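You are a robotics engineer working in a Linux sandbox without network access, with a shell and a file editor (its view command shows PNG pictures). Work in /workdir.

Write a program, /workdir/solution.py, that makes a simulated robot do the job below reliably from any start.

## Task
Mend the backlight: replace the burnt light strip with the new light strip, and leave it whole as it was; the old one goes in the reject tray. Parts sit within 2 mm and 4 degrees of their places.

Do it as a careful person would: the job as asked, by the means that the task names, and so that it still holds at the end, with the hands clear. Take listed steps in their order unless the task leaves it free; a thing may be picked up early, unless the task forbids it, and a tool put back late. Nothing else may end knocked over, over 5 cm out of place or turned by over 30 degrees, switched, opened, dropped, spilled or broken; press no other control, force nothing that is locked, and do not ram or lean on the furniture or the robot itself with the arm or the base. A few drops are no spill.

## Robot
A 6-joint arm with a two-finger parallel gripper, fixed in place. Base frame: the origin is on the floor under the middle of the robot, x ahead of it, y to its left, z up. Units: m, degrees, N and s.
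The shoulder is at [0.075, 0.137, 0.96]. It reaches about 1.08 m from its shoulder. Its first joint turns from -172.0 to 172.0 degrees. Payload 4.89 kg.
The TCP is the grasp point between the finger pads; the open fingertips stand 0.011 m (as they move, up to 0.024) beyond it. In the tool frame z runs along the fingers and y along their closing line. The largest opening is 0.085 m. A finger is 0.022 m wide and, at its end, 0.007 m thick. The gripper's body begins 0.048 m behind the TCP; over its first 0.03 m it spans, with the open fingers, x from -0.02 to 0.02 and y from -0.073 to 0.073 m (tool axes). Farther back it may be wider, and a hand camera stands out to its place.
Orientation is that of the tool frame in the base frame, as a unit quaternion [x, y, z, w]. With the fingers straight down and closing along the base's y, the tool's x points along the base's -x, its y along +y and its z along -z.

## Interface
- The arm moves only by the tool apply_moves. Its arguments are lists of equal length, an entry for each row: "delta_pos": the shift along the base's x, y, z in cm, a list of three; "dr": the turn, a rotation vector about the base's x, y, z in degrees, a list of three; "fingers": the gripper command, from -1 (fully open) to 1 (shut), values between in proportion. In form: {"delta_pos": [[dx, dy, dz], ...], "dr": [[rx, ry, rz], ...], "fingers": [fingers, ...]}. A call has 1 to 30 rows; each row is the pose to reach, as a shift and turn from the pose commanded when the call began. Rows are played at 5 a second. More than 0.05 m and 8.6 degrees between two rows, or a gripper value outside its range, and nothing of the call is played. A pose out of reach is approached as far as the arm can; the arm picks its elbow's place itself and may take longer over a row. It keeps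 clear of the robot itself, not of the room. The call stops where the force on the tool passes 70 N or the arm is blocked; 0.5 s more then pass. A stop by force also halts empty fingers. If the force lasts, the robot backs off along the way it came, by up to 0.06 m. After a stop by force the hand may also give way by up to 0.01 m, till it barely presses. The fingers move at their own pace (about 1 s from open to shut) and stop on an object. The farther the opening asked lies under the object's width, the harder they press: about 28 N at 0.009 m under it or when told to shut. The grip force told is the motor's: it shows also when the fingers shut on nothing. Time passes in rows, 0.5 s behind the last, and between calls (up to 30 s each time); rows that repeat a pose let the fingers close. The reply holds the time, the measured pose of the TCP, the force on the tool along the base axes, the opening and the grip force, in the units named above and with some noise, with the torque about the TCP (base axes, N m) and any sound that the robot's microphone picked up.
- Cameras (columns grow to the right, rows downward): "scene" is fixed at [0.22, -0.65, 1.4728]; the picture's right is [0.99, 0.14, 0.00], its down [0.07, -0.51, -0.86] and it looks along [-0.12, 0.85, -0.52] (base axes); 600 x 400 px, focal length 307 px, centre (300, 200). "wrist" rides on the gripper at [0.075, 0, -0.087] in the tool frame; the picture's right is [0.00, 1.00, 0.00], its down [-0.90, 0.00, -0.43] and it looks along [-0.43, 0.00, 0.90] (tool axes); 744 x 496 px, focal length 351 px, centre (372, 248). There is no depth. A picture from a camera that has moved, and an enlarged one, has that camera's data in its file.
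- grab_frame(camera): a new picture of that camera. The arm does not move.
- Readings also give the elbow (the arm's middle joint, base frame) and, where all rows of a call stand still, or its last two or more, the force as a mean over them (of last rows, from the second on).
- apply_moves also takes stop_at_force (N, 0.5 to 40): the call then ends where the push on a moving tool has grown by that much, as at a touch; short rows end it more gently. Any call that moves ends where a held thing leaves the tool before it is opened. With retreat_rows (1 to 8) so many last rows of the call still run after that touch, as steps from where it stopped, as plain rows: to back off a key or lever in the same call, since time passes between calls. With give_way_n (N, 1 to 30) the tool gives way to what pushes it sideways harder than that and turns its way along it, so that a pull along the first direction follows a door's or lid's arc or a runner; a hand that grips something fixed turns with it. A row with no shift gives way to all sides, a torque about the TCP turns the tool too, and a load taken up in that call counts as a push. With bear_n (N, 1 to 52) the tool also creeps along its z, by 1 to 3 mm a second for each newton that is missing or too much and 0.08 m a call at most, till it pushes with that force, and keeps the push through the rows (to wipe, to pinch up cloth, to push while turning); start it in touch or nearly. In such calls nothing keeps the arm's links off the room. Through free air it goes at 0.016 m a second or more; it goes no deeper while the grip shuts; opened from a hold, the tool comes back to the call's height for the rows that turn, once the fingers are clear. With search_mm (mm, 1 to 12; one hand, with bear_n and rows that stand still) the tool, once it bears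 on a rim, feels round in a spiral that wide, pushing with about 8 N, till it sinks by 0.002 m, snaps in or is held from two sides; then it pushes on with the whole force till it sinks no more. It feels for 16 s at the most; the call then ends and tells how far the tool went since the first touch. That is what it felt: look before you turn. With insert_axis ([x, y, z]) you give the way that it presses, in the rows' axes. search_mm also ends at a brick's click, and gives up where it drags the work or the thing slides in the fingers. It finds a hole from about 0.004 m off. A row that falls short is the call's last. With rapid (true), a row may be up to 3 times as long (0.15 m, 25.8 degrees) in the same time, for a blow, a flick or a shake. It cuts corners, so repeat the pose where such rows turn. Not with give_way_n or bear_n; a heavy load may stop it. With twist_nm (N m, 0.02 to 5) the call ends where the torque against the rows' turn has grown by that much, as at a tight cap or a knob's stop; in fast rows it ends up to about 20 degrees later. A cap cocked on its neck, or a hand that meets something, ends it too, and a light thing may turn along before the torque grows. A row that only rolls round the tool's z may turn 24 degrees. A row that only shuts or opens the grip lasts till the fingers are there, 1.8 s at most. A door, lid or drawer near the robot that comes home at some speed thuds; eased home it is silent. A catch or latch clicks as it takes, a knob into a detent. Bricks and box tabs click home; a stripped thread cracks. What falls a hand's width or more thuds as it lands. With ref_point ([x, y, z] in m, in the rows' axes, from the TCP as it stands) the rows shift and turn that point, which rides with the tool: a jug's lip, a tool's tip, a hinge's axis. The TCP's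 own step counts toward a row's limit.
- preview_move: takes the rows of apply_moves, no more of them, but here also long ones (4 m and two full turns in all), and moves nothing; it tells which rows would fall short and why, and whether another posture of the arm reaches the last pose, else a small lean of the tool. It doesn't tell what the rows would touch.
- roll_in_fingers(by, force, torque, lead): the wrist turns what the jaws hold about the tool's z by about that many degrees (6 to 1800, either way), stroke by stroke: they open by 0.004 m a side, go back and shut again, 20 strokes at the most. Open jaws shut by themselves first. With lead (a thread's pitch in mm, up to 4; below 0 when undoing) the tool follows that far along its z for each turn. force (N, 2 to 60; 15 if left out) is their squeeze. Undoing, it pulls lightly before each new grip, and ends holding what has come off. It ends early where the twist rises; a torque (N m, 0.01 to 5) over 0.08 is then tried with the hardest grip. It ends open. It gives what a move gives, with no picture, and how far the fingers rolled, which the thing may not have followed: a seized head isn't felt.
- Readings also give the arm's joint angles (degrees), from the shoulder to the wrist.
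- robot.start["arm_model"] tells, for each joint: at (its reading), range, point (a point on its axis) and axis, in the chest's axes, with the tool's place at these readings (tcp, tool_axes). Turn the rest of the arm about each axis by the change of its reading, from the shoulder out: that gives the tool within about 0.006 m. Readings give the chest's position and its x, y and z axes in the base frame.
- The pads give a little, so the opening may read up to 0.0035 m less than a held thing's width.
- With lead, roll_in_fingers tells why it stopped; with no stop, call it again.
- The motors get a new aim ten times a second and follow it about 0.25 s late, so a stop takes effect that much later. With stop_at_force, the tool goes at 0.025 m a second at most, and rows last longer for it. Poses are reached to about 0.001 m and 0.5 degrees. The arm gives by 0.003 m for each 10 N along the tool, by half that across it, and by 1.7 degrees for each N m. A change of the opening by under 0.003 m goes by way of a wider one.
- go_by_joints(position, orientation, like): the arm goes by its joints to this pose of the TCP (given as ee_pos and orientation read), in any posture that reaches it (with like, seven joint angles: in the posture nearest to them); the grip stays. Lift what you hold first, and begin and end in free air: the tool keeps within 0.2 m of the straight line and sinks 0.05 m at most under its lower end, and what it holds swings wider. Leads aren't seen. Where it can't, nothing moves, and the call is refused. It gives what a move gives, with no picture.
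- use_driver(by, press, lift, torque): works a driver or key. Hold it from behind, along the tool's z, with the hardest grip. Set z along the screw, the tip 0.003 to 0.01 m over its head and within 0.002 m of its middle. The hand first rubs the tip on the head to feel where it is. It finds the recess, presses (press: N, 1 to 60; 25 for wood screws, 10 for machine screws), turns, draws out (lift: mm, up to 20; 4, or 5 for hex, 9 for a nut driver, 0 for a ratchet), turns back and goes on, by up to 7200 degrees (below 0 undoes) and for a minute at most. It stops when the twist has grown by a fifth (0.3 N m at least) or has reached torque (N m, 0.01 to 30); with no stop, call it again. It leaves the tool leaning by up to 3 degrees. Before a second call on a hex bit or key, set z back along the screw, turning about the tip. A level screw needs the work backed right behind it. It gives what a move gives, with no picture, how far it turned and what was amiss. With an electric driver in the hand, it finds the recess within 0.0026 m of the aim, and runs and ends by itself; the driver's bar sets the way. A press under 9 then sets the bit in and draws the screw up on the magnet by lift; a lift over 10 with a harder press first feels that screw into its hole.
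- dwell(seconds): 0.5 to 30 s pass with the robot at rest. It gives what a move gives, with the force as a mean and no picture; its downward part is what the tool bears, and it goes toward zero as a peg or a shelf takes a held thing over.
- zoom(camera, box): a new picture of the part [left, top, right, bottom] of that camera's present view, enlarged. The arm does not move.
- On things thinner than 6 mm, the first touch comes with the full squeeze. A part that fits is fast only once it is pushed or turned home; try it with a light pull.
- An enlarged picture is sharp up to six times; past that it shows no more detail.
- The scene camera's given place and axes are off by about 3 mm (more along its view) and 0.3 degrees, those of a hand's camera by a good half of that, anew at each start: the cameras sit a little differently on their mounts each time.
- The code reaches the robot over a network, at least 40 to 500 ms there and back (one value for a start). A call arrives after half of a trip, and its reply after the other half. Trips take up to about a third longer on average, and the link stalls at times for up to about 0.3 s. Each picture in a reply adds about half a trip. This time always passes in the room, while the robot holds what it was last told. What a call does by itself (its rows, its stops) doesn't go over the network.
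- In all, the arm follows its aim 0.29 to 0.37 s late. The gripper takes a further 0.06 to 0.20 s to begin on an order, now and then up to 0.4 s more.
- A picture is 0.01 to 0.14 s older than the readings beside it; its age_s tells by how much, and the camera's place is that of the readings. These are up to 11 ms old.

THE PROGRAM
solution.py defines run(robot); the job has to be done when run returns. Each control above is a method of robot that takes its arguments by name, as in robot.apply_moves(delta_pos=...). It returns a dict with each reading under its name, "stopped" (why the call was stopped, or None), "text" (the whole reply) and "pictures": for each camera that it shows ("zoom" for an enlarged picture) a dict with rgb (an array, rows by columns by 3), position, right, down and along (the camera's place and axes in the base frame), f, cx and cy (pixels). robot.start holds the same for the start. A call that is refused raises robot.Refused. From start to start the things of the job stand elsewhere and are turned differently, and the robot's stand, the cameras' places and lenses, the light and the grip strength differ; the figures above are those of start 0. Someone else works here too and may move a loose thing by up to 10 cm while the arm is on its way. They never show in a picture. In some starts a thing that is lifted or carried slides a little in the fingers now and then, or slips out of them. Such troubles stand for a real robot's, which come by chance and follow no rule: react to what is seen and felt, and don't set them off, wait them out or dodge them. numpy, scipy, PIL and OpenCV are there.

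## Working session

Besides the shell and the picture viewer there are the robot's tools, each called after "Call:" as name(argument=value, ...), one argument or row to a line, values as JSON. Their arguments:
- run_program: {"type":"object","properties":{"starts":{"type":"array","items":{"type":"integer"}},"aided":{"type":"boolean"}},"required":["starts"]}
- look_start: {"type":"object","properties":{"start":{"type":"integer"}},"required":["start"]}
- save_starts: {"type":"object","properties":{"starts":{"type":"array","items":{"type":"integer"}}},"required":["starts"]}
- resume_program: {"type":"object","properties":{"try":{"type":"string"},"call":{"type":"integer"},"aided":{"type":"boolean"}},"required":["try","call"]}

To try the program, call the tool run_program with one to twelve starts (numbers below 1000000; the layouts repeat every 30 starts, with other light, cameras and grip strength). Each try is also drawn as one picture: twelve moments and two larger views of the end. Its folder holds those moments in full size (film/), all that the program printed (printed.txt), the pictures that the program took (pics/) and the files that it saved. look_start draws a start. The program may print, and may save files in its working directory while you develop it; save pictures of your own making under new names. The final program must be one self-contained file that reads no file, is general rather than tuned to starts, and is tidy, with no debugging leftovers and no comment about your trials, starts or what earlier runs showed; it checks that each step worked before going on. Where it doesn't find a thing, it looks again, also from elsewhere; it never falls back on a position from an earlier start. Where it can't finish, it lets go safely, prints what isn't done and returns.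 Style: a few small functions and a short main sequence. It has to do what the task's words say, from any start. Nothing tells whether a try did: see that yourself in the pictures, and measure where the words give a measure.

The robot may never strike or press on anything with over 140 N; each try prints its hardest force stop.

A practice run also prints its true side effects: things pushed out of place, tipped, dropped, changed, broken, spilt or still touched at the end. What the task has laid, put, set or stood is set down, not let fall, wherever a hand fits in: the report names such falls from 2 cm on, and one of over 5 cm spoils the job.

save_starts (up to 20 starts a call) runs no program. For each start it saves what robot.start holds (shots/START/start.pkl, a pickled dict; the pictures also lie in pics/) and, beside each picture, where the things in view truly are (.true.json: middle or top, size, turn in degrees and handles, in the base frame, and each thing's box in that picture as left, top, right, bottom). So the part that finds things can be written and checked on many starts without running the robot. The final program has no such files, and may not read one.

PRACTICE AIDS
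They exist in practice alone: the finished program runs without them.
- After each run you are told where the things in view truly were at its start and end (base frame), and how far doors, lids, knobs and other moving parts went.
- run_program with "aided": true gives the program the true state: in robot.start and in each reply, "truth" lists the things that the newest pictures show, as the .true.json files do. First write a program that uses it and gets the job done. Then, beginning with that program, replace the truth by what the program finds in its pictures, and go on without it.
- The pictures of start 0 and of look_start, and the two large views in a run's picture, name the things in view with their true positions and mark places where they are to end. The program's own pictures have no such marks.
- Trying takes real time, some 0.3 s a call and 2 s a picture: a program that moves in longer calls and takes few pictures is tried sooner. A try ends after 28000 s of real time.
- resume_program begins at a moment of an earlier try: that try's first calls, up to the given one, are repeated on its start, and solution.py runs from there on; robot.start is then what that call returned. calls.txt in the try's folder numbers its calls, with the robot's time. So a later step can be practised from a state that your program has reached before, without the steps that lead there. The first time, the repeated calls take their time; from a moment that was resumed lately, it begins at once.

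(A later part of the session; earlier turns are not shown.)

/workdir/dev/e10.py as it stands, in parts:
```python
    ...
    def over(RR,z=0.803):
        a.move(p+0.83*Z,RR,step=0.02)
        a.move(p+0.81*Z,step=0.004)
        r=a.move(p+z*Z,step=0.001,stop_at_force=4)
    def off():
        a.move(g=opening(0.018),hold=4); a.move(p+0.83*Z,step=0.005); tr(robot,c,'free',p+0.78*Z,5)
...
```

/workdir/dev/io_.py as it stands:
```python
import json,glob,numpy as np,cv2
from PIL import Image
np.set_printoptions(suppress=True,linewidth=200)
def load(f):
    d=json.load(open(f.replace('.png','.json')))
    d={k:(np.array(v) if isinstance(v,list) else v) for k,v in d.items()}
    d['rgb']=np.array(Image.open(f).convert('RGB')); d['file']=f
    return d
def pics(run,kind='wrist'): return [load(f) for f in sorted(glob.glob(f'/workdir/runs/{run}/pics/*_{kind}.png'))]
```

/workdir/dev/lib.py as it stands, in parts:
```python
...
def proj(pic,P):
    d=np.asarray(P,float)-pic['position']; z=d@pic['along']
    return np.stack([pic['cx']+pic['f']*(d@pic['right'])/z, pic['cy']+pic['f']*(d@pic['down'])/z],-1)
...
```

Call:
run_program(
  starts=[0],
  aided=true,
)

```text
start 0: the program ran to its end; ended at 235 s after 141 calls; force stops 0; side effects: bl strip burnt is still touched; picture: runs/013_start0/film.png
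truly, at the start (base frame, m): light strip middle [0.477, 0.548, 0.779], turned -45.0 degrees; new light strip middle [0.339, 0.771, 0.757], turned 45.0 degrees; light strip middle [0.562, 0.633, 0.779], turned -45.0 degrees; support pin middle [0.536, 0.49, 0.783], turned -45.0 degrees; burnt light strip middle [0.52, 0.591, 0.779], turned -45.0 degrees; reject tray top [0.753, 0.399, 0.744], turned -44.0 degrees; green plug middle [0.741, 0.204, 0.745], turned -45.0 degrees; yellow plug middle [0.773, 0.172, 0.745], turned -45.0 degrees; red plug middle [0.805, 0.14, 0.745], turned -45.0 degrees
truly, at the end (base frame, m): light strip middle [0.477, 0.548, 0.779], turned -45.0 degrees; new light strip middle [0.339, 0.771, 0.757], turned 45.0 degrees; light strip middle [0.562, 0.633, 0.779], turned -45.0 degrees; support pin middle [0.419, 0.607, 0.783], turned -45.0 degrees; support pin middle [0.461, 0.649, 0.817], turned -50.0 degrees; support pin middle [0.578, 0.533, 0.817], turned -45.0 degrees; support pin middle [0.504, 0.691, 0.783], turned -45.0 degrees; burnt light strip middle [0.52, 0.591, 0.814], turned -45.0 degrees; reject tray top [0.753, 0.399, 0.744], turned -44.0 degrees; backlight panel middle [0.52, 0.591, 0.769], turned -45.0 degrees; leaflet middle [0.677, 0.757, 0.883], turned -45.0 degrees; reject tray middle [0.753, 0.399, 0.753], turned -44.0 degrees; green loom middle [0.824, 0.286, 0.743]
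(0.4,1.2,7.0):0.0 (0.4,1.2,6.1):0.3 (0.3,1.0,5.8):2.2 (0.6,0.4,5.1):3.7 (0.7,0.4,4.9):4.7 (0.6,0.4,4.8):4.6 (0.4,0.6,4.0):5.2 (0.4,0.4,3.5):6.2 (0.4,0.6,2.9):7.5 (0.3,0.7,1.3):6.2 (0.6,0.4,-0.2):6.5snap (0.5,0.5,-0.2):9.4
   TRUTH dn new[-255.   -0.  757.] y45 t0; sup[-82.   0. 783.] y-49 t3; bur[ -0.   0. 779.] y-45 t0; bac[ -0.   0. 769.] y-45 t0
up [-81.7   1.8 817.4] F [1.1 0.5 0.3] w 0.0087  pop
(-0.6,2.6,9.5):0.1 (-0.3,2.7,8.2):-0.2 (-1.2,3.5,7.4):0.0 (0.4,3.7,6.6):-0.0 (0.4,3.7,6.4):2.3 (0.4,3.7,6.4):4.2 (0.3,3.8,6.4):6.8 (0.3,3.8,6.4):8.6 (0.3,3.7,6.4):9.8
   TRUTH dn new[-255.   -0.  757.] y45 t0; sup[-82.   3. 789.] y-49 t2; bur[ -0.   0. 779.] y-45 t0; bac[ -0.   0. 769.] y-45 t0
up [-80.5   3.  816.8] F [-0.1  1.6 -0.6] w 0.0087  
stand [-81.1  -0.1 807.7] F [1.6 1.6 4.2] w 0.0087  
   TRUTH free new[-255.   -0.  757.] y45 t0; sup[-82.   0. 788.] y-49 t2; sup[ 83.  -0. 783.] y-45 t0; bur[ -1.  -0. 779.] y-45 t0; bac[ -0.   0. 769.] y-45 t0
shut [ 82.8   0.2 801.8] F [-0.1 -0.2  0.3] w 0.0088  
(0.0,0.0,0.0):-1.3 (0.0,0.0,0.1):-4.2 (0.0,-0.1,2.5):-5.7 (-0.1,-0.2,5.7):-2.0 (0.0,-0.3,7.1):-0.0pop (0.1,-0.1,8.2):-0.1 (-0.8,0.4,9.2):-0.1 (-0.1,1.3,9.3):-0.1 (0.3,-0.0,9.9):-0.3 (-0.1,-0.1,11.2):-0.4 (0.0,-0.1,13.0):0.2 (0.0,-0.1,13.0):0.1
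stand [ 82.9  -0.  806.7] F [-0.5 -1.1  4.7] w 0.0088  
   TRUTH free new[-255.   -0.  757.] y45 t0; sup[-82.   0. 788.] y-49 t2; sup[ 83.  -0. 787.] y-45 t0; bur[ -1.  -0. 779.] y-45 t0; bac[ -0.   0. 769.] y-45 t0
down [  0.1  -0.2 795.8] F [ 0.9 -0.1 -0.2] w 0.0315  
shut [ -0.   -0.3 795.9] F [-0.1  0.1  0.2] w 0.0158  
   TRUTH shut new[-255.   -0.  757.] y45 t0; sup[-82.   0. 788.] y-49 t2; sup[ 83.  -0. 787.] y-45 t0; bur[ -1.  -0. 779.] y-45 t0; bac[ -0.   0. 769.] y-45 t0
(0.3,0.1,0.8):-0.3 (-0.4,0.8,2.7):-0.7 (-0.3,0.6,3.3):-0.6 (0.4,-0.0,4.4):-0.4 (0.4,-0.1,5.1):-1.8 (0.2,-0.1,7.1):-0.7
   TRUTH up new[-255.   -0.  757.] y45 t0; sup[-83.  -0. 790.] y-49 t0; sup[ 83.  -0. 790.] y-45 t0; bur[ -0.  -1. 786.] y-45 t0; bac[ -0.   0. 769.] y-45 t0
(0.8,0.7,8.2):-0.3 (0.3,0.0,8.8):-0.2 (0.8,0.8,8.9):-0.1 (0.8,0.8,9.8):-0.4 (0.1,-0.1,10.8):-0.5 (0.2,0.2,13.0):0.0 (0.4,0.2,13.8):-0.3 (0.1,0.1,14.7):-0.1
   TRUTH up new[-255.   -0.  757.] y45 t0; sup[-83.  -0. 797.] y-50 t0; sup[ 82.   0. 797.] y-45 t0; bur[ -0.   0. 794.] y-45 t0; bac[ -0.   0. 769.] y-45 t0
   TRUTH up new[-255.   -0.  757.] y45 t0; sup[-83.  -0. 817.] y-50 t0; sup[ 82.   0. 817.] y-45 t0; bur[ -0.   0. 814.] y-45 t0; bac[ -0.   0. 769.] y-45 t0
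```

```bash
cd /workdir; sed 's/new\[[^;]*;//; s/  */ /g' runs/013_start0/printed.txt | head -14
```

```text
shut [-81.5 -0.3 802.8] F [ 0. 0.1 -0.1] w 0.0089 
up [-81. -0.7 817.6] F [-0.1 -0.1 -0. ] w 0.0089 pop
(-0.2,-0.1,9.4):0.0 (-0.1,0.0,7.8):0.0 (0.0,-0.1,7.4):0.8 (-0.1,-0.3,6.8):1.2 (-0.1,-0.6,6.7):1.4 (-0.0,-0.4,5.8):2.5 (-0.1,-0.6,5.5):3.6 (0.0,0.0,4.7):4.4 (0.0,-0.1,4.3):6.0 (-0.1,-0.2,3.3):7.3 (-0.1,-0.3,3.0):7.8 (-0.1,-0.1,0.9):6.2snap (-0.1,-0.1,0.6):6.3 (0.1,-0.4,-0.1):6.0
 TRUTH dn sup[-83. -0. 783.] y-45 t0; bur[ -0. -1. 779.] y-45 t0; bac[ -0. -1. 769.] y-45 t0
up [-81.1 0.2 817.1] F [-0.2 0.2 0.4] w 0.0089 pop
(0.6,0.4,8.8):-0.1 (0.7,0.1,7.9):0.4 (0.5,-0.2,7.1):0.4 (0.7,-0.1,6.4):1.5 (0.6,-0.3,5.8):2.8 (0.6,-0.3,5.7):2.7 (0.6,-0.3,5.4):3.6 (0.5,-0.2,4.4):4.9 (0.5,-0.2,4.1):5.6 (0.5,-0.1,3.4):6.9 (0.6,-0.0,3.2):7.6 (0.6,-0.1,0.9):5.8snap (0.6,-0.1,0.8):5.6 (0.8,-0.2,-0.1):7.2
 TRUTH dn sup[-82. -1. 783.] y-45 t3; bur[ 1. -0. 779.] y-45 t0; bac[ 1. -0. 769.] y-45 t0
up [-80.3 0.1 817. ] F [-0.4 -0.6 0.7] w 0.0089 pop
(1.2,0.4,8.7):0.1 (2.1,-0.4,8.7):-0.0 (1.6,-0.2,7.8):0.5 (1.6,-0.3,7.0):0.8 (1.6,-0.1,6.6):1.4 (1.6,0.0,5.7):2.7 (1.6,-0.1,5.2):4.0 (1.6,-0.2,4.4):5.0 (1.6,-0.1,3.5):6.9 (1.6,-0.1,3.1):7.5 (1.5,-0.2,3.0):8.4 (1.4,-0.1,0.4):6.7snap (1.3,-0.2,0.1):7.0 (1.3,0.0,0.1):8.4
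 TRUTH dn sup[-81. -0. 783.] y-46 t6; bur[ 1. -0. 779.] y-45 t0; bac[ 1. -0. 769.] y-45 t0
up [-79.6 -0.6 817.1] F [-0.8 -0.7 -0.2] w 0.0089 pop
(0.3,1.1,9.2):-0.2 (0.1,1.1,8.2):-0.2 (0.4,1.2,7.0):0.0 (0.4,1.2,6.1):0.3 (0.3,1.0,5.8):2.2 (0.6,0.4,5.1):3.7 (0.7,0.4,4.9):4.7 (0.6,0.4,4.8):4.6 (0.4,0.6,4.0):5.2 (0.4,0.4,3.5):6.2 (0.4,0.6,2.9):7.5 (0.3,0.7,1.3):6.2 (0.6,0.4,-0.2):6.5snap (0.5,0.5,-0.2):9.4
 TRUTH dn sup[-82. 0. 783.] y-49 t3; bur[ -0. 0. 779.] y-45 t0; bac[ -0. 0. 769.] y-45 t0
up [-81.7 1.8 817.4] F [1.1 0.5 0.3] w 0.0087 pop
```

```bash
cd /workdir; ls . dev runs; cat > /tmp/t.py <<'E'
import sys; sys.path.insert(0,'dev')
from io_ import *; from lib import *
import pickle
for s in range(30):
    d=pickle.load(open(f'shots/{s}/start.pkl','rb')); p=d['pictures']['wrist']
    T=json.load(open(f'shots/{s}/pics/000_wrist.true.json'))['things']
    c=np.array([t for t in T if t['name']=='burnt light strip'][0]['centre'])
    tr=np.array([t for t in T if t['name']=='reject tray' and 'top' in t][0]['top'])
    hsv=cv2.cvtColor(cv2.GaussianBlur(p['rgb'].astype(np.float32)/255,(0,0),1),cv2.COLOR_RGB2HSV)
    o=f'{s:2d}'
    for n,P in (('plug',c-.129*U-.06*V+.003*Z),('tray',tr),('wood',c-.155*V-.039*Z),('floor',c-.03*V-.011*Z)):
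        x,y=proj(p,P).astype(int)
        o+=f' {n} '+(' '.join(f'{v:.2f}' if i else f'{v:3.0f}' for i,v in enumerate(hsv[y,x])) if 0<=x<744 and 0<=y<496 else '     -       ')
    g=p['rgb'][...,1].astype(float); o+=f" noise {np.median(abs(g-cv2.GaussianBlur(g,(0,0),1.5)))*1.5:.1f}"
    print(o)
E
python3 /tmp/t.py
```

```text
.:
dev
mont.py
pics
runs
shots
solution.py
start0
summ.py

dev:
ba.py
e1.py
e10.py
e2.py
e3.py
e4.py
e5.py
e6.py
e7.py
e8.py
e9.py
io_.py
lib.py
meas.py

runs:
002_start1
004_start0
005_start0
006_start0
007_start0
008_start0
009_start3
010_start0
011_start0
012_start0
013_start0
 0 plug      -        tray   3 0.71 0.68 wood      -        floor      -        noise 1.4
 1 plug      -        tray   2 0.69 0.49 wood  27 0.41 0.44 floor  42 0.03 0.67 noise 1.3
 2 plug  23 0.77 0.79 tray      -        wood  25 0.40 0.49 floor   7 0.02 0.66 noise 1.3
 3 plug      -        tray   2 0.65 0.45 wood      -        floor 141 0.03 0.51 noise 1.2
 4 plug  22 0.76 0.73 tray   2 0.67 0.44 wood  25 0.39 0.44 floor  24 0.05 0.66 noise 1.3
 5 plug  23 0.79 0.66 tray   3 0.67 0.41 wood  27 0.42 0.41 floor  42 0.05 0.57 noise 1.3
 6 plug      -        tray   2 0.66 0.45 wood      -        floor      -        noise 1.2
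 7 plug  24 0.81 0.59 tray   2 0.68 0.33 wood  28 0.40 0.33 floor  85 0.03 0.49 noise 1.2
 8 plug  18 0.38 0.34 tray      -        wood  26 0.42 0.52 floor  42 0.06 0.71 noise 1.2
 9 plug  22 0.81 0.70 tray   3 0.71 0.46 wood  26 0.46 0.42 floor  30 0.11 0.63 noise 1.2
10 plug  22 0.78 0.61 tray   2 0.70 0.43 wood  27 0.44 0.37 floor  37 0.07 0.57 noise 1.2
11 plug  23 0.82 0.56 tray   3 0.71 0.35 wood  27 0.44 0.34 floor  38 0.09 0.48 noise 1.2
12 plug      -        tray   2 0.68 0.51 wood      -        floor  26 0.09 0.67 noise 1.5
13 plug      -        tray   2 0.68 0.41 wood      -        floor      -        noise 1.3
14 plug      -        tray   1 0.67 0.42 wood      -        floor      -        noise 1.0
15 plug  22 0.81 0.70 tray   3 0.71 0.46 wood  26 0.45 0.42 floor  33 0.10 0.63 noise 1.3
16 plug  24 0.78 0.77 tray   2 0.67 0.53 wood  28 0.39 0.47 floor  81 0.02 0.68 noise 1.2
17 plug  23 0.79 0.72 tray   3 0.67 0.44 wood  29 0.40 0.43 floor  66 0.03 0.61 noise 1.5
18 plug  23 0.78 0.77 tray      -        wood  26 0.42 0.47 floor  40 0.05 0.65 noise 1.2
19 plug  22 0.77 0.64 tray   2 0.67 0.39 wood  27 0.41 0.38 floor  40 0.04 0.57 noise 1.1
20 plug      -        tray   3 0.71 0.52 wood  25 0.44 0.43 floor      -        noise 1.3
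21 plug      -        tray  42 0.03 0.19 wood  27 0.40 0.40 floor  94 0.02 0.59 noise 1.3
22 plug  23 0.79 0.75 tray   2 0.67 0.47 wood  27 0.41 0.46 floor  18 0.05 0.19 noise 1.3
23 plug  23 0.74 0.61 tray   3 0.68 0.46 wood  29 0.39 0.40 floor  92 0.03 0.62 noise 1.3
24 plug      -        tray   1 0.68 0.42 wood  28 0.37 0.33 floor      -        noise 1.1
25 plug  23 0.62 0.73 tray      -        wood  29 0.38 0.47 floor 117 0.02 0.68 noise 1.3
26 plug  22 0.80 0.62 tray   2 0.68 0.40 wood  26 0.42 0.38 floor  33 0.07 0.54 noise 1.4
27 plug      -        tray   2 0.70 0.47 wood      -        floor      -        noise 1.3
28 plug  23 0.79 0.72 tray      -        wood  27 0.43 0.42 floor  42 0.07 0.58 noise 1.2
29 plug   6 0.05 0.43 tray   3 0.70 0.65 wood  25 0.47 0.59 floor  29 0.14 0.82 noise 1.2
```

```bash
cd /workdir; cat > dev/core.py <<'E'
"""Replaces the burnt light strip of a backlight panel.

The two support pins cannot stand by themselves, so they are only unsnapped and
ride out in the burnt strip, which waits across a corner of the panel until the
new strip is in and the pins have been moved over.
"""
import itertools

import cv2
import numpy as np
from scipy import ndimage
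from scipy.optimize import least_squares, minimize
from scipy.spatial.transform import Rotation

UP = np.array([0.0, 0.0, 1.0])
BENCH_GUESS = 0.74

# A strip's frame lies in the middle of its top face, x towards its plug.
# The panel's frame is that of its middle strip; a pin's lies under its flange.
ROWS = (-0.06, 0.0, 0.06)
LENSES = np.array([-0.11, -0.055, 0.0, 0.055, 0.11])
HOLES = (0.0825, -0.0825)
PLUG = np.array([0.129, 0.0, 0.005])
DOT_Z, DARK_LENS_Z = 0.0076, 0.0035
RIM_Z, FLOOR_Z, BENCH_Z = 0.012, -0.008, -0.036
STRIP_WIDTH, STRIP_THICKNESS, PIN_WIDTH = 0.016, 0.002, 0.009
PIN_PROFILE = (((0.0015, 0.0045), (0.0122, 0.0045), (0.020, 0.0011)),
               ((0.0, 0.007), (0.0015, 0.007)),
               ((-0.007, 0.001), (-0.0055, 0.002), (0.0, 0.002)))
TRAY_SIZE, TRAY_RIM, TRAY_FLOOR = (0.31, 0.095), 0.026, 0.004

FINGERTIP, FULL_OPENING = 0.0242, 0.085
CAMERA_PLACE = np.array([0.075, 0.0, -0.087])
CAMERA_AXES = Rotation.from_matrix(np.transpose([[0, 1, 0], [-0.9026, 0, -0.4305], [-0.4305, 0, 0.9026]]))


class Trouble(Exception):
    """A step did not work out; a new look may lead to another try."""


# ---------------------------------------------------------------- geometry

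class Pose:
    def __init__(self, place=(0, 0, 0), turn=Rotation.identity()):
        self.place, self.turn = np.array(place, float), turn

    def __call__(self, points):
        return self.place + np.asarray(points, float) @ self.turn.as_matrix().T

    def __mul__(self, other):
        return Pose(self(other.place), self.turn * other.turn)

    def inv(self):
        return Pose(-self.turn.inv().apply(self.place), self.turn.inv())

    def raised(self, height):
        return Pose(self.place + height * UP, self.turn)

    @property
    def heading(self):
        return bearing(self.turn.apply([1, 0, 0]))

    @property
    def tilt(self):
        return np.degrees(np.arccos(np.clip(self.turn.apply(UP)[2], -1, 1)))


def at(x=0.0, y=0.0, z=0.0, yaw=0.0, pitch=0.0, roll=0.0):
    return Pose((x, y, z), Rotation.from_euler("ZYX", [yaw, pitch, roll], degrees=True))


def bearing(vector):
    return np.degrees(np.arctan2(vector[1], vector[0]))


def length(vectors):
    return np.linalg.norm(vectors, axis=-1)


def wrist_twist(tool):
    """About the last joint's angle: 0 with the hand camera towards the robot."""
    return (bearing(tool.place) - 8 - tool.heading) % 360 - 180


def lens_points(rows=(0.0,), height=DOT_Z):
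    return np.array([[x, y, height] for y in rows for x in LENSES])


# ---------------------------------------------------------------- pictures

class View:
    """A picture with the pose of its camera."""

    def __init__(self, picture, tcp=None, mount=Pose()):
        axes = Rotation.from_matrix(np.transpose([picture[k] for k in ("right", "down", "along")]))
        self.nominal = Pose(picture["position"], axes)
        if tcp is not None:
            self.tool = Pose(tcp, axes * CAMERA_AXES.inv())
            self.nominal = Pose(self.tool(CAMERA_PLACE), axes)
        self.camera = self.nominal * mount
        self.rgb = picture["rgb"].astype(np.float32) / 255
        self.focal, self.centre = picture["f"], np.array([picture["cx"], picture["cy"]]) - 0.5

    def project(self, points):
        local = (points - self.camera.place) @ self.camera.turn.as_matrix()
        return self.centre + self.focal * local[..., :2] / np.maximum(local[..., 2:], 1e-3)

    def on_level(self, pixels, z):
        flat = (np.reshape(pixels, (-1, 2)) - self.centre) / self.focal
        rays = np.c_[flat, np.ones(len(flat))] @ self.camera.turn.as_matrix().T
        return self.camera.place + rays * (z - self.camera.place[2]) / np.minimum(rays[:, 2:], -1e-3)

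    def plan(self, middle, half, pitch):
        """The picture redrawn from above on the level of `middle`, and each cell's place."""
        steps = np.arange(-half, half, pitch)
        cells = middle + np.stack([*np.meshgrid(steps, steps), np.zeros((len(steps),) * 2)], -1)
        pixels = self.project(cells).astype(np.float32)
        seen = cv2.remap(np.ones(self.rgb.shape[:2], np.uint8), pixels, None, cv2.INTER_NEAREST)
        return cv2.remap(self.rgb, pixels, None, cv2.INTER_LINEAR, borderMode=cv2.BORDER_REPLICATE), cells, seen


def blur(image, sigma):
    return cv2.GaussianBlur(image, (0, 0), sigma)


def coloured(rgb, hue, spread, saturation):
    h, s, v = cv2.split(cv2.cvtColor(blur(rgb, 0.8), cv2.COLOR_RGB2HSV))
    return ((abs((h - hue + 180) % 360 - 180) < spread) & (s > saturation) & (v > 0.12)).astype(np.uint8)


def orange(rgb):
    return coloured(rgb, 23, 10, 0.66)


def red(rgb):
    return coloured(rgb, 0, 11, 0.52)


def lens_marks(view, middle, half, dark=False):
    """Pixels that look like the yellow dot of a sound lens, or like a burnt lens."""
    pitch = 0.001 if dark else 0.0005
    rgb, cells, seen = view.plan(middle, half, pitch)
    value = rgb.max(-1) + 0.05
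    signal, sigma, least = (-np.log(value), 4.0, 0.2) if dark else (rgb @ np.float32([-1, 2, -1]) / value, 2.0, 0.035)
    peak = blur(signal, sigma) - blur(signal, 2 * sigma)
    tops = (peak == cv2.dilate(peak, np.ones((11, 11)))) & (peak > least) & (cv2.erode(seen, np.ones((9, 9)), borderValue=0) > 0)
    i, j = np.nonzero(tops)
    shift = [(a - b) / (2 * (a + b - 2 * peak[i, j]) - 1e-9)
             for a, b in ((peak[i, j - 1], peak[i, j + 1]), (peak[i - 1, j], peak[i + 1, j]))]
    return view.project(cells[i, j] + pitch * np.c_[shift[0], shift[1], np.zeros(len(i))])


def pair_up(view, points, marks, reach):
    """Which points have a mark within `reach` metres, and those marks."""
    if not len(marks):
        return np.zeros(len(points), bool), marks
    gaps = length(view.project(points)[:, None] - marks) * length(points - view.camera.place)[:, None] / view.focal
    found = gaps.min(1) < reach
    return found, marks[gaps.argmin(1)[found]]


def fit(pose, sightings, slack):
    """Moves `pose` so that its points meet their pixels; `slack` says how far each of its six figures may be off."""
    def misses(change):
        moved = pose * at(*change * slack)
        return np.concatenate([(view.project(moved(points)) - pixels).ravel() / 0.4
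                               for view, points, pixels in sightings] + [change])
    best = least_squares(misses, np.zeros(6), loss="soft_l1", diff_step=1e-4)
    return pose * at(*best.x * slack), 0.4 * abs(best.fun[:-6]).max()


def panel_sighting(view, panel, rows, reach):
    points = lens_points(rows)
    found, pixels = pair_up(view, panel(points), lens_marks(view, panel([0, 0, DOT_Z]), 0.15), reach)
    return view, points[found], pixels


def spot_panel(view, z):
    """The panel, known by its three orange sockets in a row and the lenses beside them."""
    _, _, stats, middles = cv2.connectedComponentsWithStats(cv2.dilate(orange(view.rgb), np.ones((3, 3))))
    sockets = view.on_level(middles[1:][stats[1:, cv2.CC_STAT_AREA] > 60], z + PLUG[2])
    for left, right in itertools.permutations(sockets, 2):
        middle = (left + right) / 2
        if abs(length(left - right) - 0.12) > 0.02 or length(sockets - middle).min() > 0.015:
            continue
        panel = at(*middle, yaw=bearing(left - right) - 90) * at(*-PLUG)
        for reach in (0.015, 0.003):
            sighting = panel_sighting(view, panel, ROWS, reach)
            if len(sighting[1]) < 7:
                break
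            panel, _ = fit(panel, [sighting], [0.02, 0.02, 0.02, 5, 0, 0])
        else:
            return panel
    return None


def calibrate(panel, sightings):
    """The panel's pose and the hand camera's error on its mount, from views in several directions."""
    def unpack(x):
        return panel * at(*x[:3] / 1000, x[3]), at(*x[4:7] / 1000, *x[7:] / 5)

    def misses(x):
        moved, mount = unpack(x)
        for view, _, _ in sightings:
            view.camera = view.nominal * mount
        return np.concatenate([(view.project(moved(points)) - pixels).ravel() / 0.3
                               for view, points, pixels in sightings] + [x[4:] / 1.5])
    best = least_squares(misses, np.zeros(10), loss="soft_l1")
    if min(len(points) for _, points, _ in sightings) < 4 or np.median(abs(best.fun)) > 1.5:
        raise Trouble("the views of the panel do not agree")
    return unpack(best.x)


def strip_sighting(view, strip, marks, reach):
    """The strip's lenses among the (sound, burnt) marks."""
    sound, sound_pixels = pair_up(view, strip(lens_points()), marks[0], reach)
    rest = lens_points(height=DARK_LENS_Z)[~sound]
    burnt, burnt_pixels = pair_up(view, strip(rest), marks[1], reach)
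    return view, np.r_[lens_points()[sound], rest[burnt]], np.r_[sound_pixels, burnt_pixels]


def spot_strips(view, middle, half, burnt):
    """Poses of the burnt or the sound strips in view: five lenses in a row and a plug."""
    marks = lens_marks(view, middle, half), lens_marks(view, middle, half, True) if burnt else np.zeros((0, 2))
    places, plugs = view.on_level(np.concatenate(marks), middle[2]), blur(orange(view.rgb).astype(np.float32), 2)
    strips = []
    for a, b in itertools.permutations(places, 2):
        scale = 0.22 / max(length(a - b), 1e-3)
        if not 0.7 < scale < 1.35 or length(np.linspace(a, b, 5)[:, None] - places).min(1).max() > 0.014:
            continue
        strip = at(*view.camera.place + ((a + b) / 2 - view.camera.place) * scale - DOT_Z * UP, yaw=bearing(a - b))
        sighting = strip_sighting(view, strip, marks, 0.014)
        if len(sighting[1]) < 5 or burnt != (sum(sighting[1][:, 2] < DOT_Z) > 0):
            continue
        strip, miss = fit(strip, [sighting], [0.05, 0.05, 0.05, 10, 10, 0])
        plug = ndimage.map_coordinates(plugs, view.project(strip([PLUG])).T[::-1], order=1)[0]
        if miss < (2.5 if burnt else 1.0) and plug > 0.4 and strip.tilt < 25:
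            strips.append((miss, strip))
    return [strip for _, strip in sorted(strips, key=lambda s: s[0])]


def spot_tray(view, middle):
    """The pose of the largest red patch, and whether it is the whole tray."""
    rgb, cells, seen = view.plan(middle, 0.5, 0.002)
    patch = cv2.morphologyEx(cv2.morphologyEx(red(rgb) & seen, cv2.MORPH_CLOSE, np.ones((3, 3))), cv2.MORPH_OPEN,
                             cv2.getStructuringElement(cv2.MORPH_ELLIPSE, (17, 17)))
    outlines, _ = cv2.findContours(patch, cv2.RETR_EXTERNAL, cv2.CHAIN_APPROX_SIMPLE)
    if not outlines:
        return None, False
    (column, row), sides, angle = cv2.minAreaRect(max(outlines, key=cv2.contourArea))
    tray = at(*cells[round(row), round(column)], yaw=angle + 90 * (sides[0] < sides[1]))
    return tray, abs(np.sort(sides)[::-1] * 0.002 - TRAY_SIZE).max() < 0.012


PIN_PARTS = [np.array([[r * np.cos(a), r * np.sin(a), z] for z, r in part for a in np.arange(24) * np.pi / 12])
             for part in PIN_PROFILE]


def pin_outline(view, pin):
    """Pixels on the outline of a pin in that pose, and their outward normals."""
    hulls = [cv2.convexHull(view.project(pin(part)).astype(np.float32))[:, 0] for part in PIN_PARTS]
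    sides = [np.roll(hull, -1, 0) - hull for hull in hulls]
    outward = [side[:, ::-1] * [1, -1] / length(side)[:, None] for side in sides]
    pixels, normals = [], []
    for k, count in enumerate((70, 56, 28)):
        ends = np.cumsum(length(sides[k]))
        way = (np.arange(count) + 0.5) / count * ends[-1]
        i = np.searchsorted(ends, way)
        points = hulls[k][i] + sides[k][i] * (1 - (ends[i] - way) / length(sides[k][i]))[:, None]
        free = np.all([(points @ outward[m].T - (hulls[m] * outward[m]).sum(1)).max(1) > 0
                       for m in range(3) if m != k], 0)
        pixels.append(points[free])
        normals.append(outward[k][i][free])
    return np.concatenate(pixels), np.concatenate(normals)
E
cat > dev/t1.py <<'E'
import sys,time; sys.path.insert(0,'dev')
from io_ import *; from core import *
def pr(p): return None if p is None else (np.round(p.place*1e3,1),round(p.heading,2),round(p.tilt,2))
for r in ('004_start0','006_start0'):
  for p in pics(r)[1:8]:
    v=View(p); t=time.time(); P=spot_panel(v,0.776)
    m=np.array([.48,.62,.78])
    print(p['file'][-13:],pr(P),[pr(s) for s in spot_strips(v,m,0.3,True)],len(spot_strips(v,m,0.3,False)),round(time.time()-t,1))
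for s in range(30):
    v=View(load(f'shots/{s}/pics/000_wrist.png')); m=v.on_level([372,200],.77)[0]
    T,ok=spot_tray(v,m)
    print(s,pr(spot_panel(v,.776)),len(spot_strips(v,m,0.45,True)),len(spot_strips(v,m,0.45,False)),pr(T) if ok else '')
E
python3 dev/t1.py | sed 's/np.float64//g; s/array//g'
```

```text
002_wrist.png None [(([518. , 589.8, 776.9]), (134.9), (0.19))] 0 0.5
009_wrist.png (([518.1, 589.6, 776.6]), (135.14), (0.0)) [] 1 1.5
011_wrist.png (([518.3, 589.6, 776.6]), (135.12), (0.0)) [] 0 0.9
013_wrist.png None [] 0 0.7
016_wrist.png None [] 0 0.8
005_wrist.png None [] 0 1.5
009_wrist.png None [] 1 1.1
012_wrist.png (([518.2, 589.5, 776.7]), (135.15), (0.0)) [] 1 1.1
016_wrist.png (([518. , 589.2, 776.3]), (135.12), (0.0)) [] 1 1.0
020_wrist.png None [] 1 0.6
024_wrist.png (([518.9, 590.5, 776.8]), (135.16), (0.0)) [] 0 0.8
027_wrist.png None [] 0 0.5
0 None 0 0 (([743.7, 390.6, 770. ]), (46.35), (0.0))
1 None 0 0 (([773.9, 339.6, 770. ]), (47.94), (0.0))
2 None 0 1 
3 None 0 0 (([766.3, 184.1, 770. ]), (31.43), (0.0))
4 None 0 1 
5 None 0 0 
6 None 0 0 
7 (([484.5, 413.8, 779. ]), (134.77), (0.0)) 0 1 
8 None 0 0 
9 None 0 1 
10 None 0 0 (([709.6, 280.8, 770. ]), (40.91), (0.0))
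11 None 0 1 
12 None 0 0 (([701.3, 254. , 770. ]), (39.81), (0.0))
13 None 0 0 (([650. , 252.7, 770. ]), (37.49), (0.0))
14 None 0 0 
15 None 0 0 
16 None 0 0 
17 None 0 0 (([823.7, 378.2, 770. ]), (47.92), (0.0))
18 (([518.3, 450.9, 777.7]), (135.03), (0.0)) 0 2 
19 None 0 0 
20 None 0 0 (([809.3, 283.7, 770. ]), (54.16), (0.0))
21 None 0 0 
22 None 0 0 
23 None 0 0 
24 None 0 0 (([780.8, 204.3, 770. ]), (56.31), (0.0))
25 None 0 0 
26 (([556.3, 415.7, 774.3]), (135.22), (0.0)) 1 1 
27 None 0 0 (([742.9, 304.2, 770. ]), (30.65), (0.0))
28 None 1 1 
29 None 0 0 
```

```bash
cd /workdir; cat > dev/t2.py <<'E'
import sys,time; sys.path.insert(0,'dev')
from io_ import *; from core import *
ims=[]
for f in ['shots/5/pics/000_wrist.png','shots/4/pics/000_wrist.png','runs/006_start0/pics/009_wrist.png','runs/004_start0/pics/009_wrist.png']:
    v=View(load(f)); m=v.on_level([372,200],.7836)[0]
    im=(v.rgb*255).astype(np.uint8); im[orange(v.rgb)>0]=(255,0,255)
    for q in lens_marks(v,m,.45): cv2.circle(im,tuple(q.round().astype(int)),5,(0,255,0))
    for q in lens_marks(v,m,.45,True): cv2.circle(im,tuple(q.round().astype(int)),3,(0,255,255))
    ims.append(im)
Image.fromarray(np.vstack([np.hstack(ims[:2]),np.hstack(ims[2:])])).save('/tmp/a.png')
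E
python3 dev/t2.py
```

```text
(no output)
```

View /tmp/a.png

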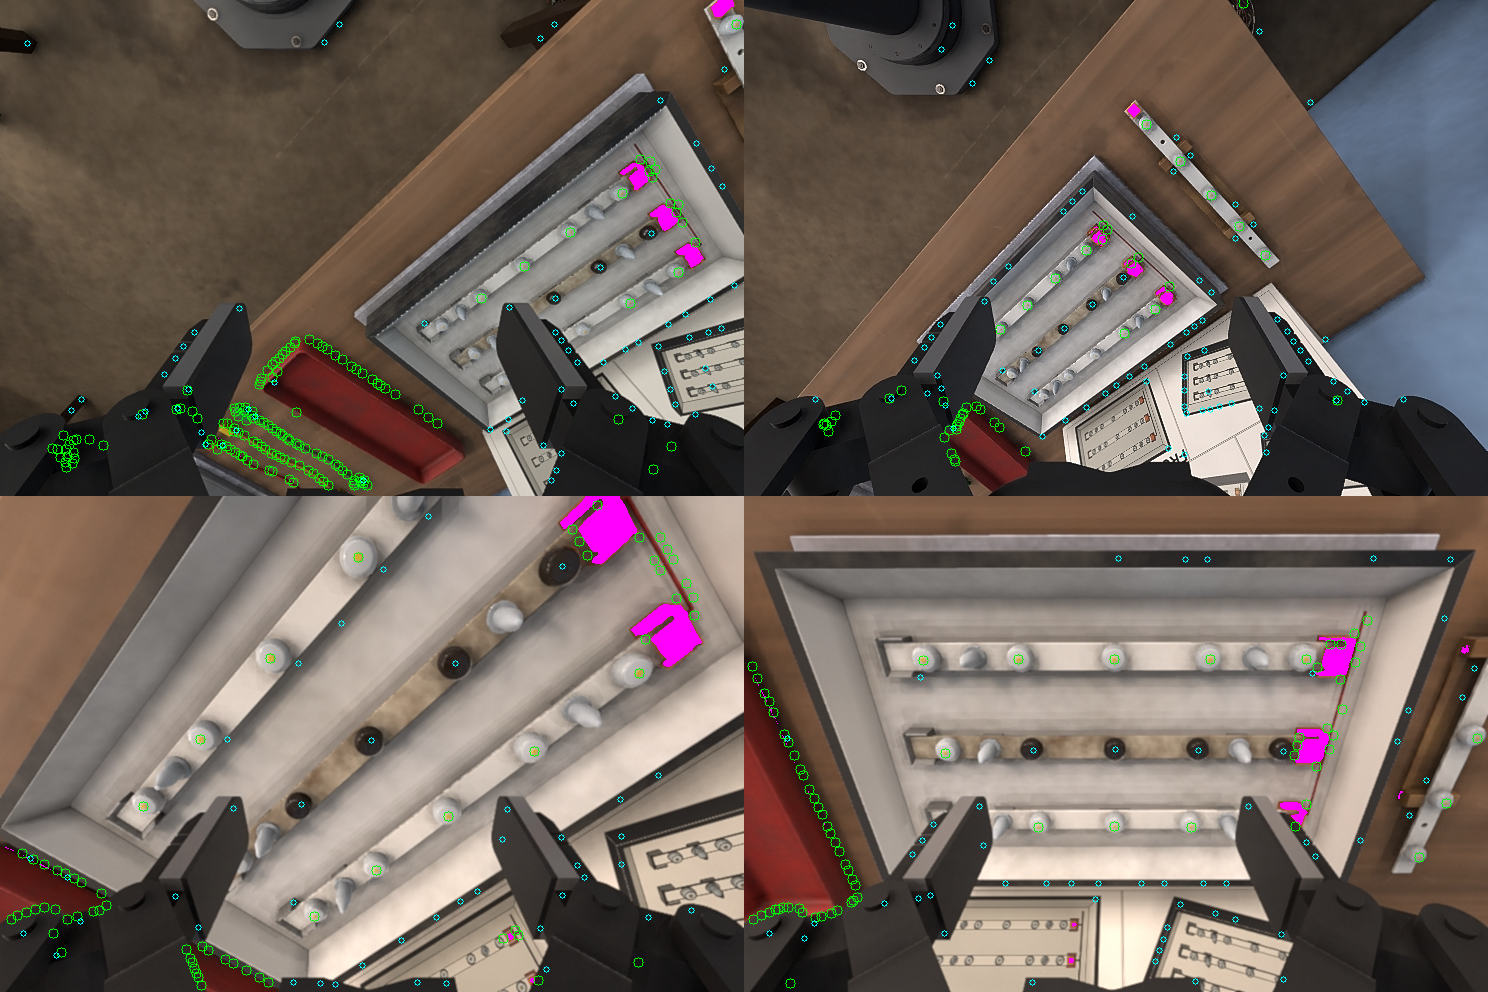

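```bash
cd /workdir; cat > dev/ed.py <<'E'
import re
def put(path,code):
    """replace top-level defs/classes by name (append if new)"""
    s=open(path).read()
    for block in re.split(r'\n\n\n(?=\S)',code.strip('\n')):
        name=re.match(r'(def|class) (\w+)',block).group(0)
        m=re.search(r'^'+name+r'\b.*?(?=\n\n\n\S|\n*\Z)',s,re.S|re.M)
        s=s[:m.start()]+block+s[m.end():] if m else s.rstrip('\n')+'\n\n\n'+block+'\n'
    open(path,'w').write(s)
def sub(path,a,b):
    s=open(path).read(); assert s.count(a)==1,(s.count(a),a); open(path,'w').write(s.replace(a,b))
E
python3 - <<'E'
import sys; sys.path.insert(0,'dev')
from ed import *
put('dev/core.py','''
def lens_marks(view, middle, half, dark=False):
    """Pixels that look like the yellow dot of a sound lens, or like a burnt lens."""
    pitch, sigma, radius, least = (0.001, 4.0, 11, 0.3) if dark else (0.0005, 2.0, 9, 0.045)
    rgb, cells, seen = view.plan(middle, half, pitch)
    value = np.maximum(rgb[..., 0], rgb[..., 2]) + 0.05
    signal = -np.log(value) if dark else (rgb[..., 1] - rgb[..., 2]) / value
    ring = cv2.circle(np.zeros((2 * radius + 1,) * 2, np.uint8), (radius, radius), radius, 1)
    stands_out = blur(signal, sigma * 0.7) - cv2.dilate(blur(signal, 1.5), ring) > least
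    peak = blur(signal, sigma) - blur(signal, 1.5 * sigma)
    i, j = np.nonzero((peak == cv2.dilate(peak, np.ones((9, 9)))) & stands_out & (dark | (value > 0.2))
                      & (cv2.erode(seen, np.ones((11, 11)), borderValue=0) > 0))
    shift = [(a - b) / (2 * (a + b - 2 * peak[i, j]) - 1e-9)
             for a, b in ((peak[i, j - 1], peak[i, j + 1]), (peak[i - 1, j], peak[i + 1, j]))]
    return view.project(cells[i, j] + pitch * np.c_[shift[0], shift[1], np.zeros(len(i))])
''')
sub('dev/core.py',', loss="soft_l1", diff_step=1e-4)',', loss="soft_l1")')
E
python3 dev/t1.py | sed 's/np.float64//g; s/array//g' | cut -c1-110
```

```text
002_wrist.png None [(([518. , 589.8, 776.8]), (134.86), (0.26))] 1 0.3
009_wrist.png (([518.1, 589.6, 776.6]), (135.14), (0.0)) [] 1 0.3
011_wrist.png (([518.3, 589.6, 776.6]), (135.12), (0.0)) [] 0 0.3
013_wrist.png None [] 0 0.2
016_wrist.png None [] 0 0.3
005_wrist.png None [] 0 0.2
009_wrist.png None [] 1 0.2
012_wrist.png (([518.2, 589.5, 776.7]), (135.15), (0.0)) [] 1 0.3
016_wrist.png (([518. , 589.2, 776.3]), (135.13), (0.0)) [] 1 0.3
020_wrist.png None [] 1 0.2
024_wrist.png (([518.9, 590.5, 776.8]), (135.17), (0.0)) [] 0 0.3
027_wrist.png None [] 0 0.3
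0 None 0 0 (([743.7, 390.6, 770. ]), (46.35), (0.0))
1 None 0 0 (([773.9, 339.6, 770. ]), (47.94), (0.0))
2 None 0 2 
3 None 0 0 (([766.3, 184.1, 770. ]), (31.43), (0.0))
4 (([484. , 482.4, 770.9]), (135.0), (0.0)) 0 2 
5 (([520.6, 450.9, 778. ]), (135.19), (0.0)) 0 1 
6 None 0 0 
7 (([484.5, 413.8, 779. ]), (134.78), (0.0)) 0 1 
8 None 0 1 
9 None 0 2 
10 (([517.6, 518. , 775. ]), (134.98), (0.0)) 0 1 (([709.6, 280.8, 770. ]), (40.91), (0.0))
11 (([589.6, 521.4, 774.9]), (135.27), (0.0)) 1 2 
12 None 0 0 (([701.3, 254. , 770. ]), (39.81), (0.0))
13 None 0 0 (([650. , 252.7, 770. ]), (37.49), (0.0))
14 None 0 0 
15 (([485. , 484.5, 775.2]), (135.1), (0.0)) 0 1 
16 None 0 1 
17 (([592.7, 520.4, 777.3]), (135.08), (0.0)) 1 2 (([823.7, 378.2, 770. ]), (47.92), (0.0))
18 (([518.1, 451. , 777.9]), (135.04), (0.0)) 0 2 
19 (([448.5, 517.8, 778.4]), (134.95), (0.0)) 0 0 
20 None 0 0 (([809.3, 283.7, 770. ]), (54.16), (0.0))
21 None 0 0 
22 (([485.7, 554.6, 777.3]), (135.08), (0.0)) 0 1 
23 None 0 0 
24 None 0 0 (([780.8, 204.3, 770. ]), (56.31), (0.0))
25 None 0 0 
26 (([556.3, 415.7, 774.2]), (135.21), (0.0)) 1 2 
27 None 0 0 (([742.9, 304.2, 770. ]), (30.65), (0.0))
28 None 0 2 
29 None 0 0 
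```

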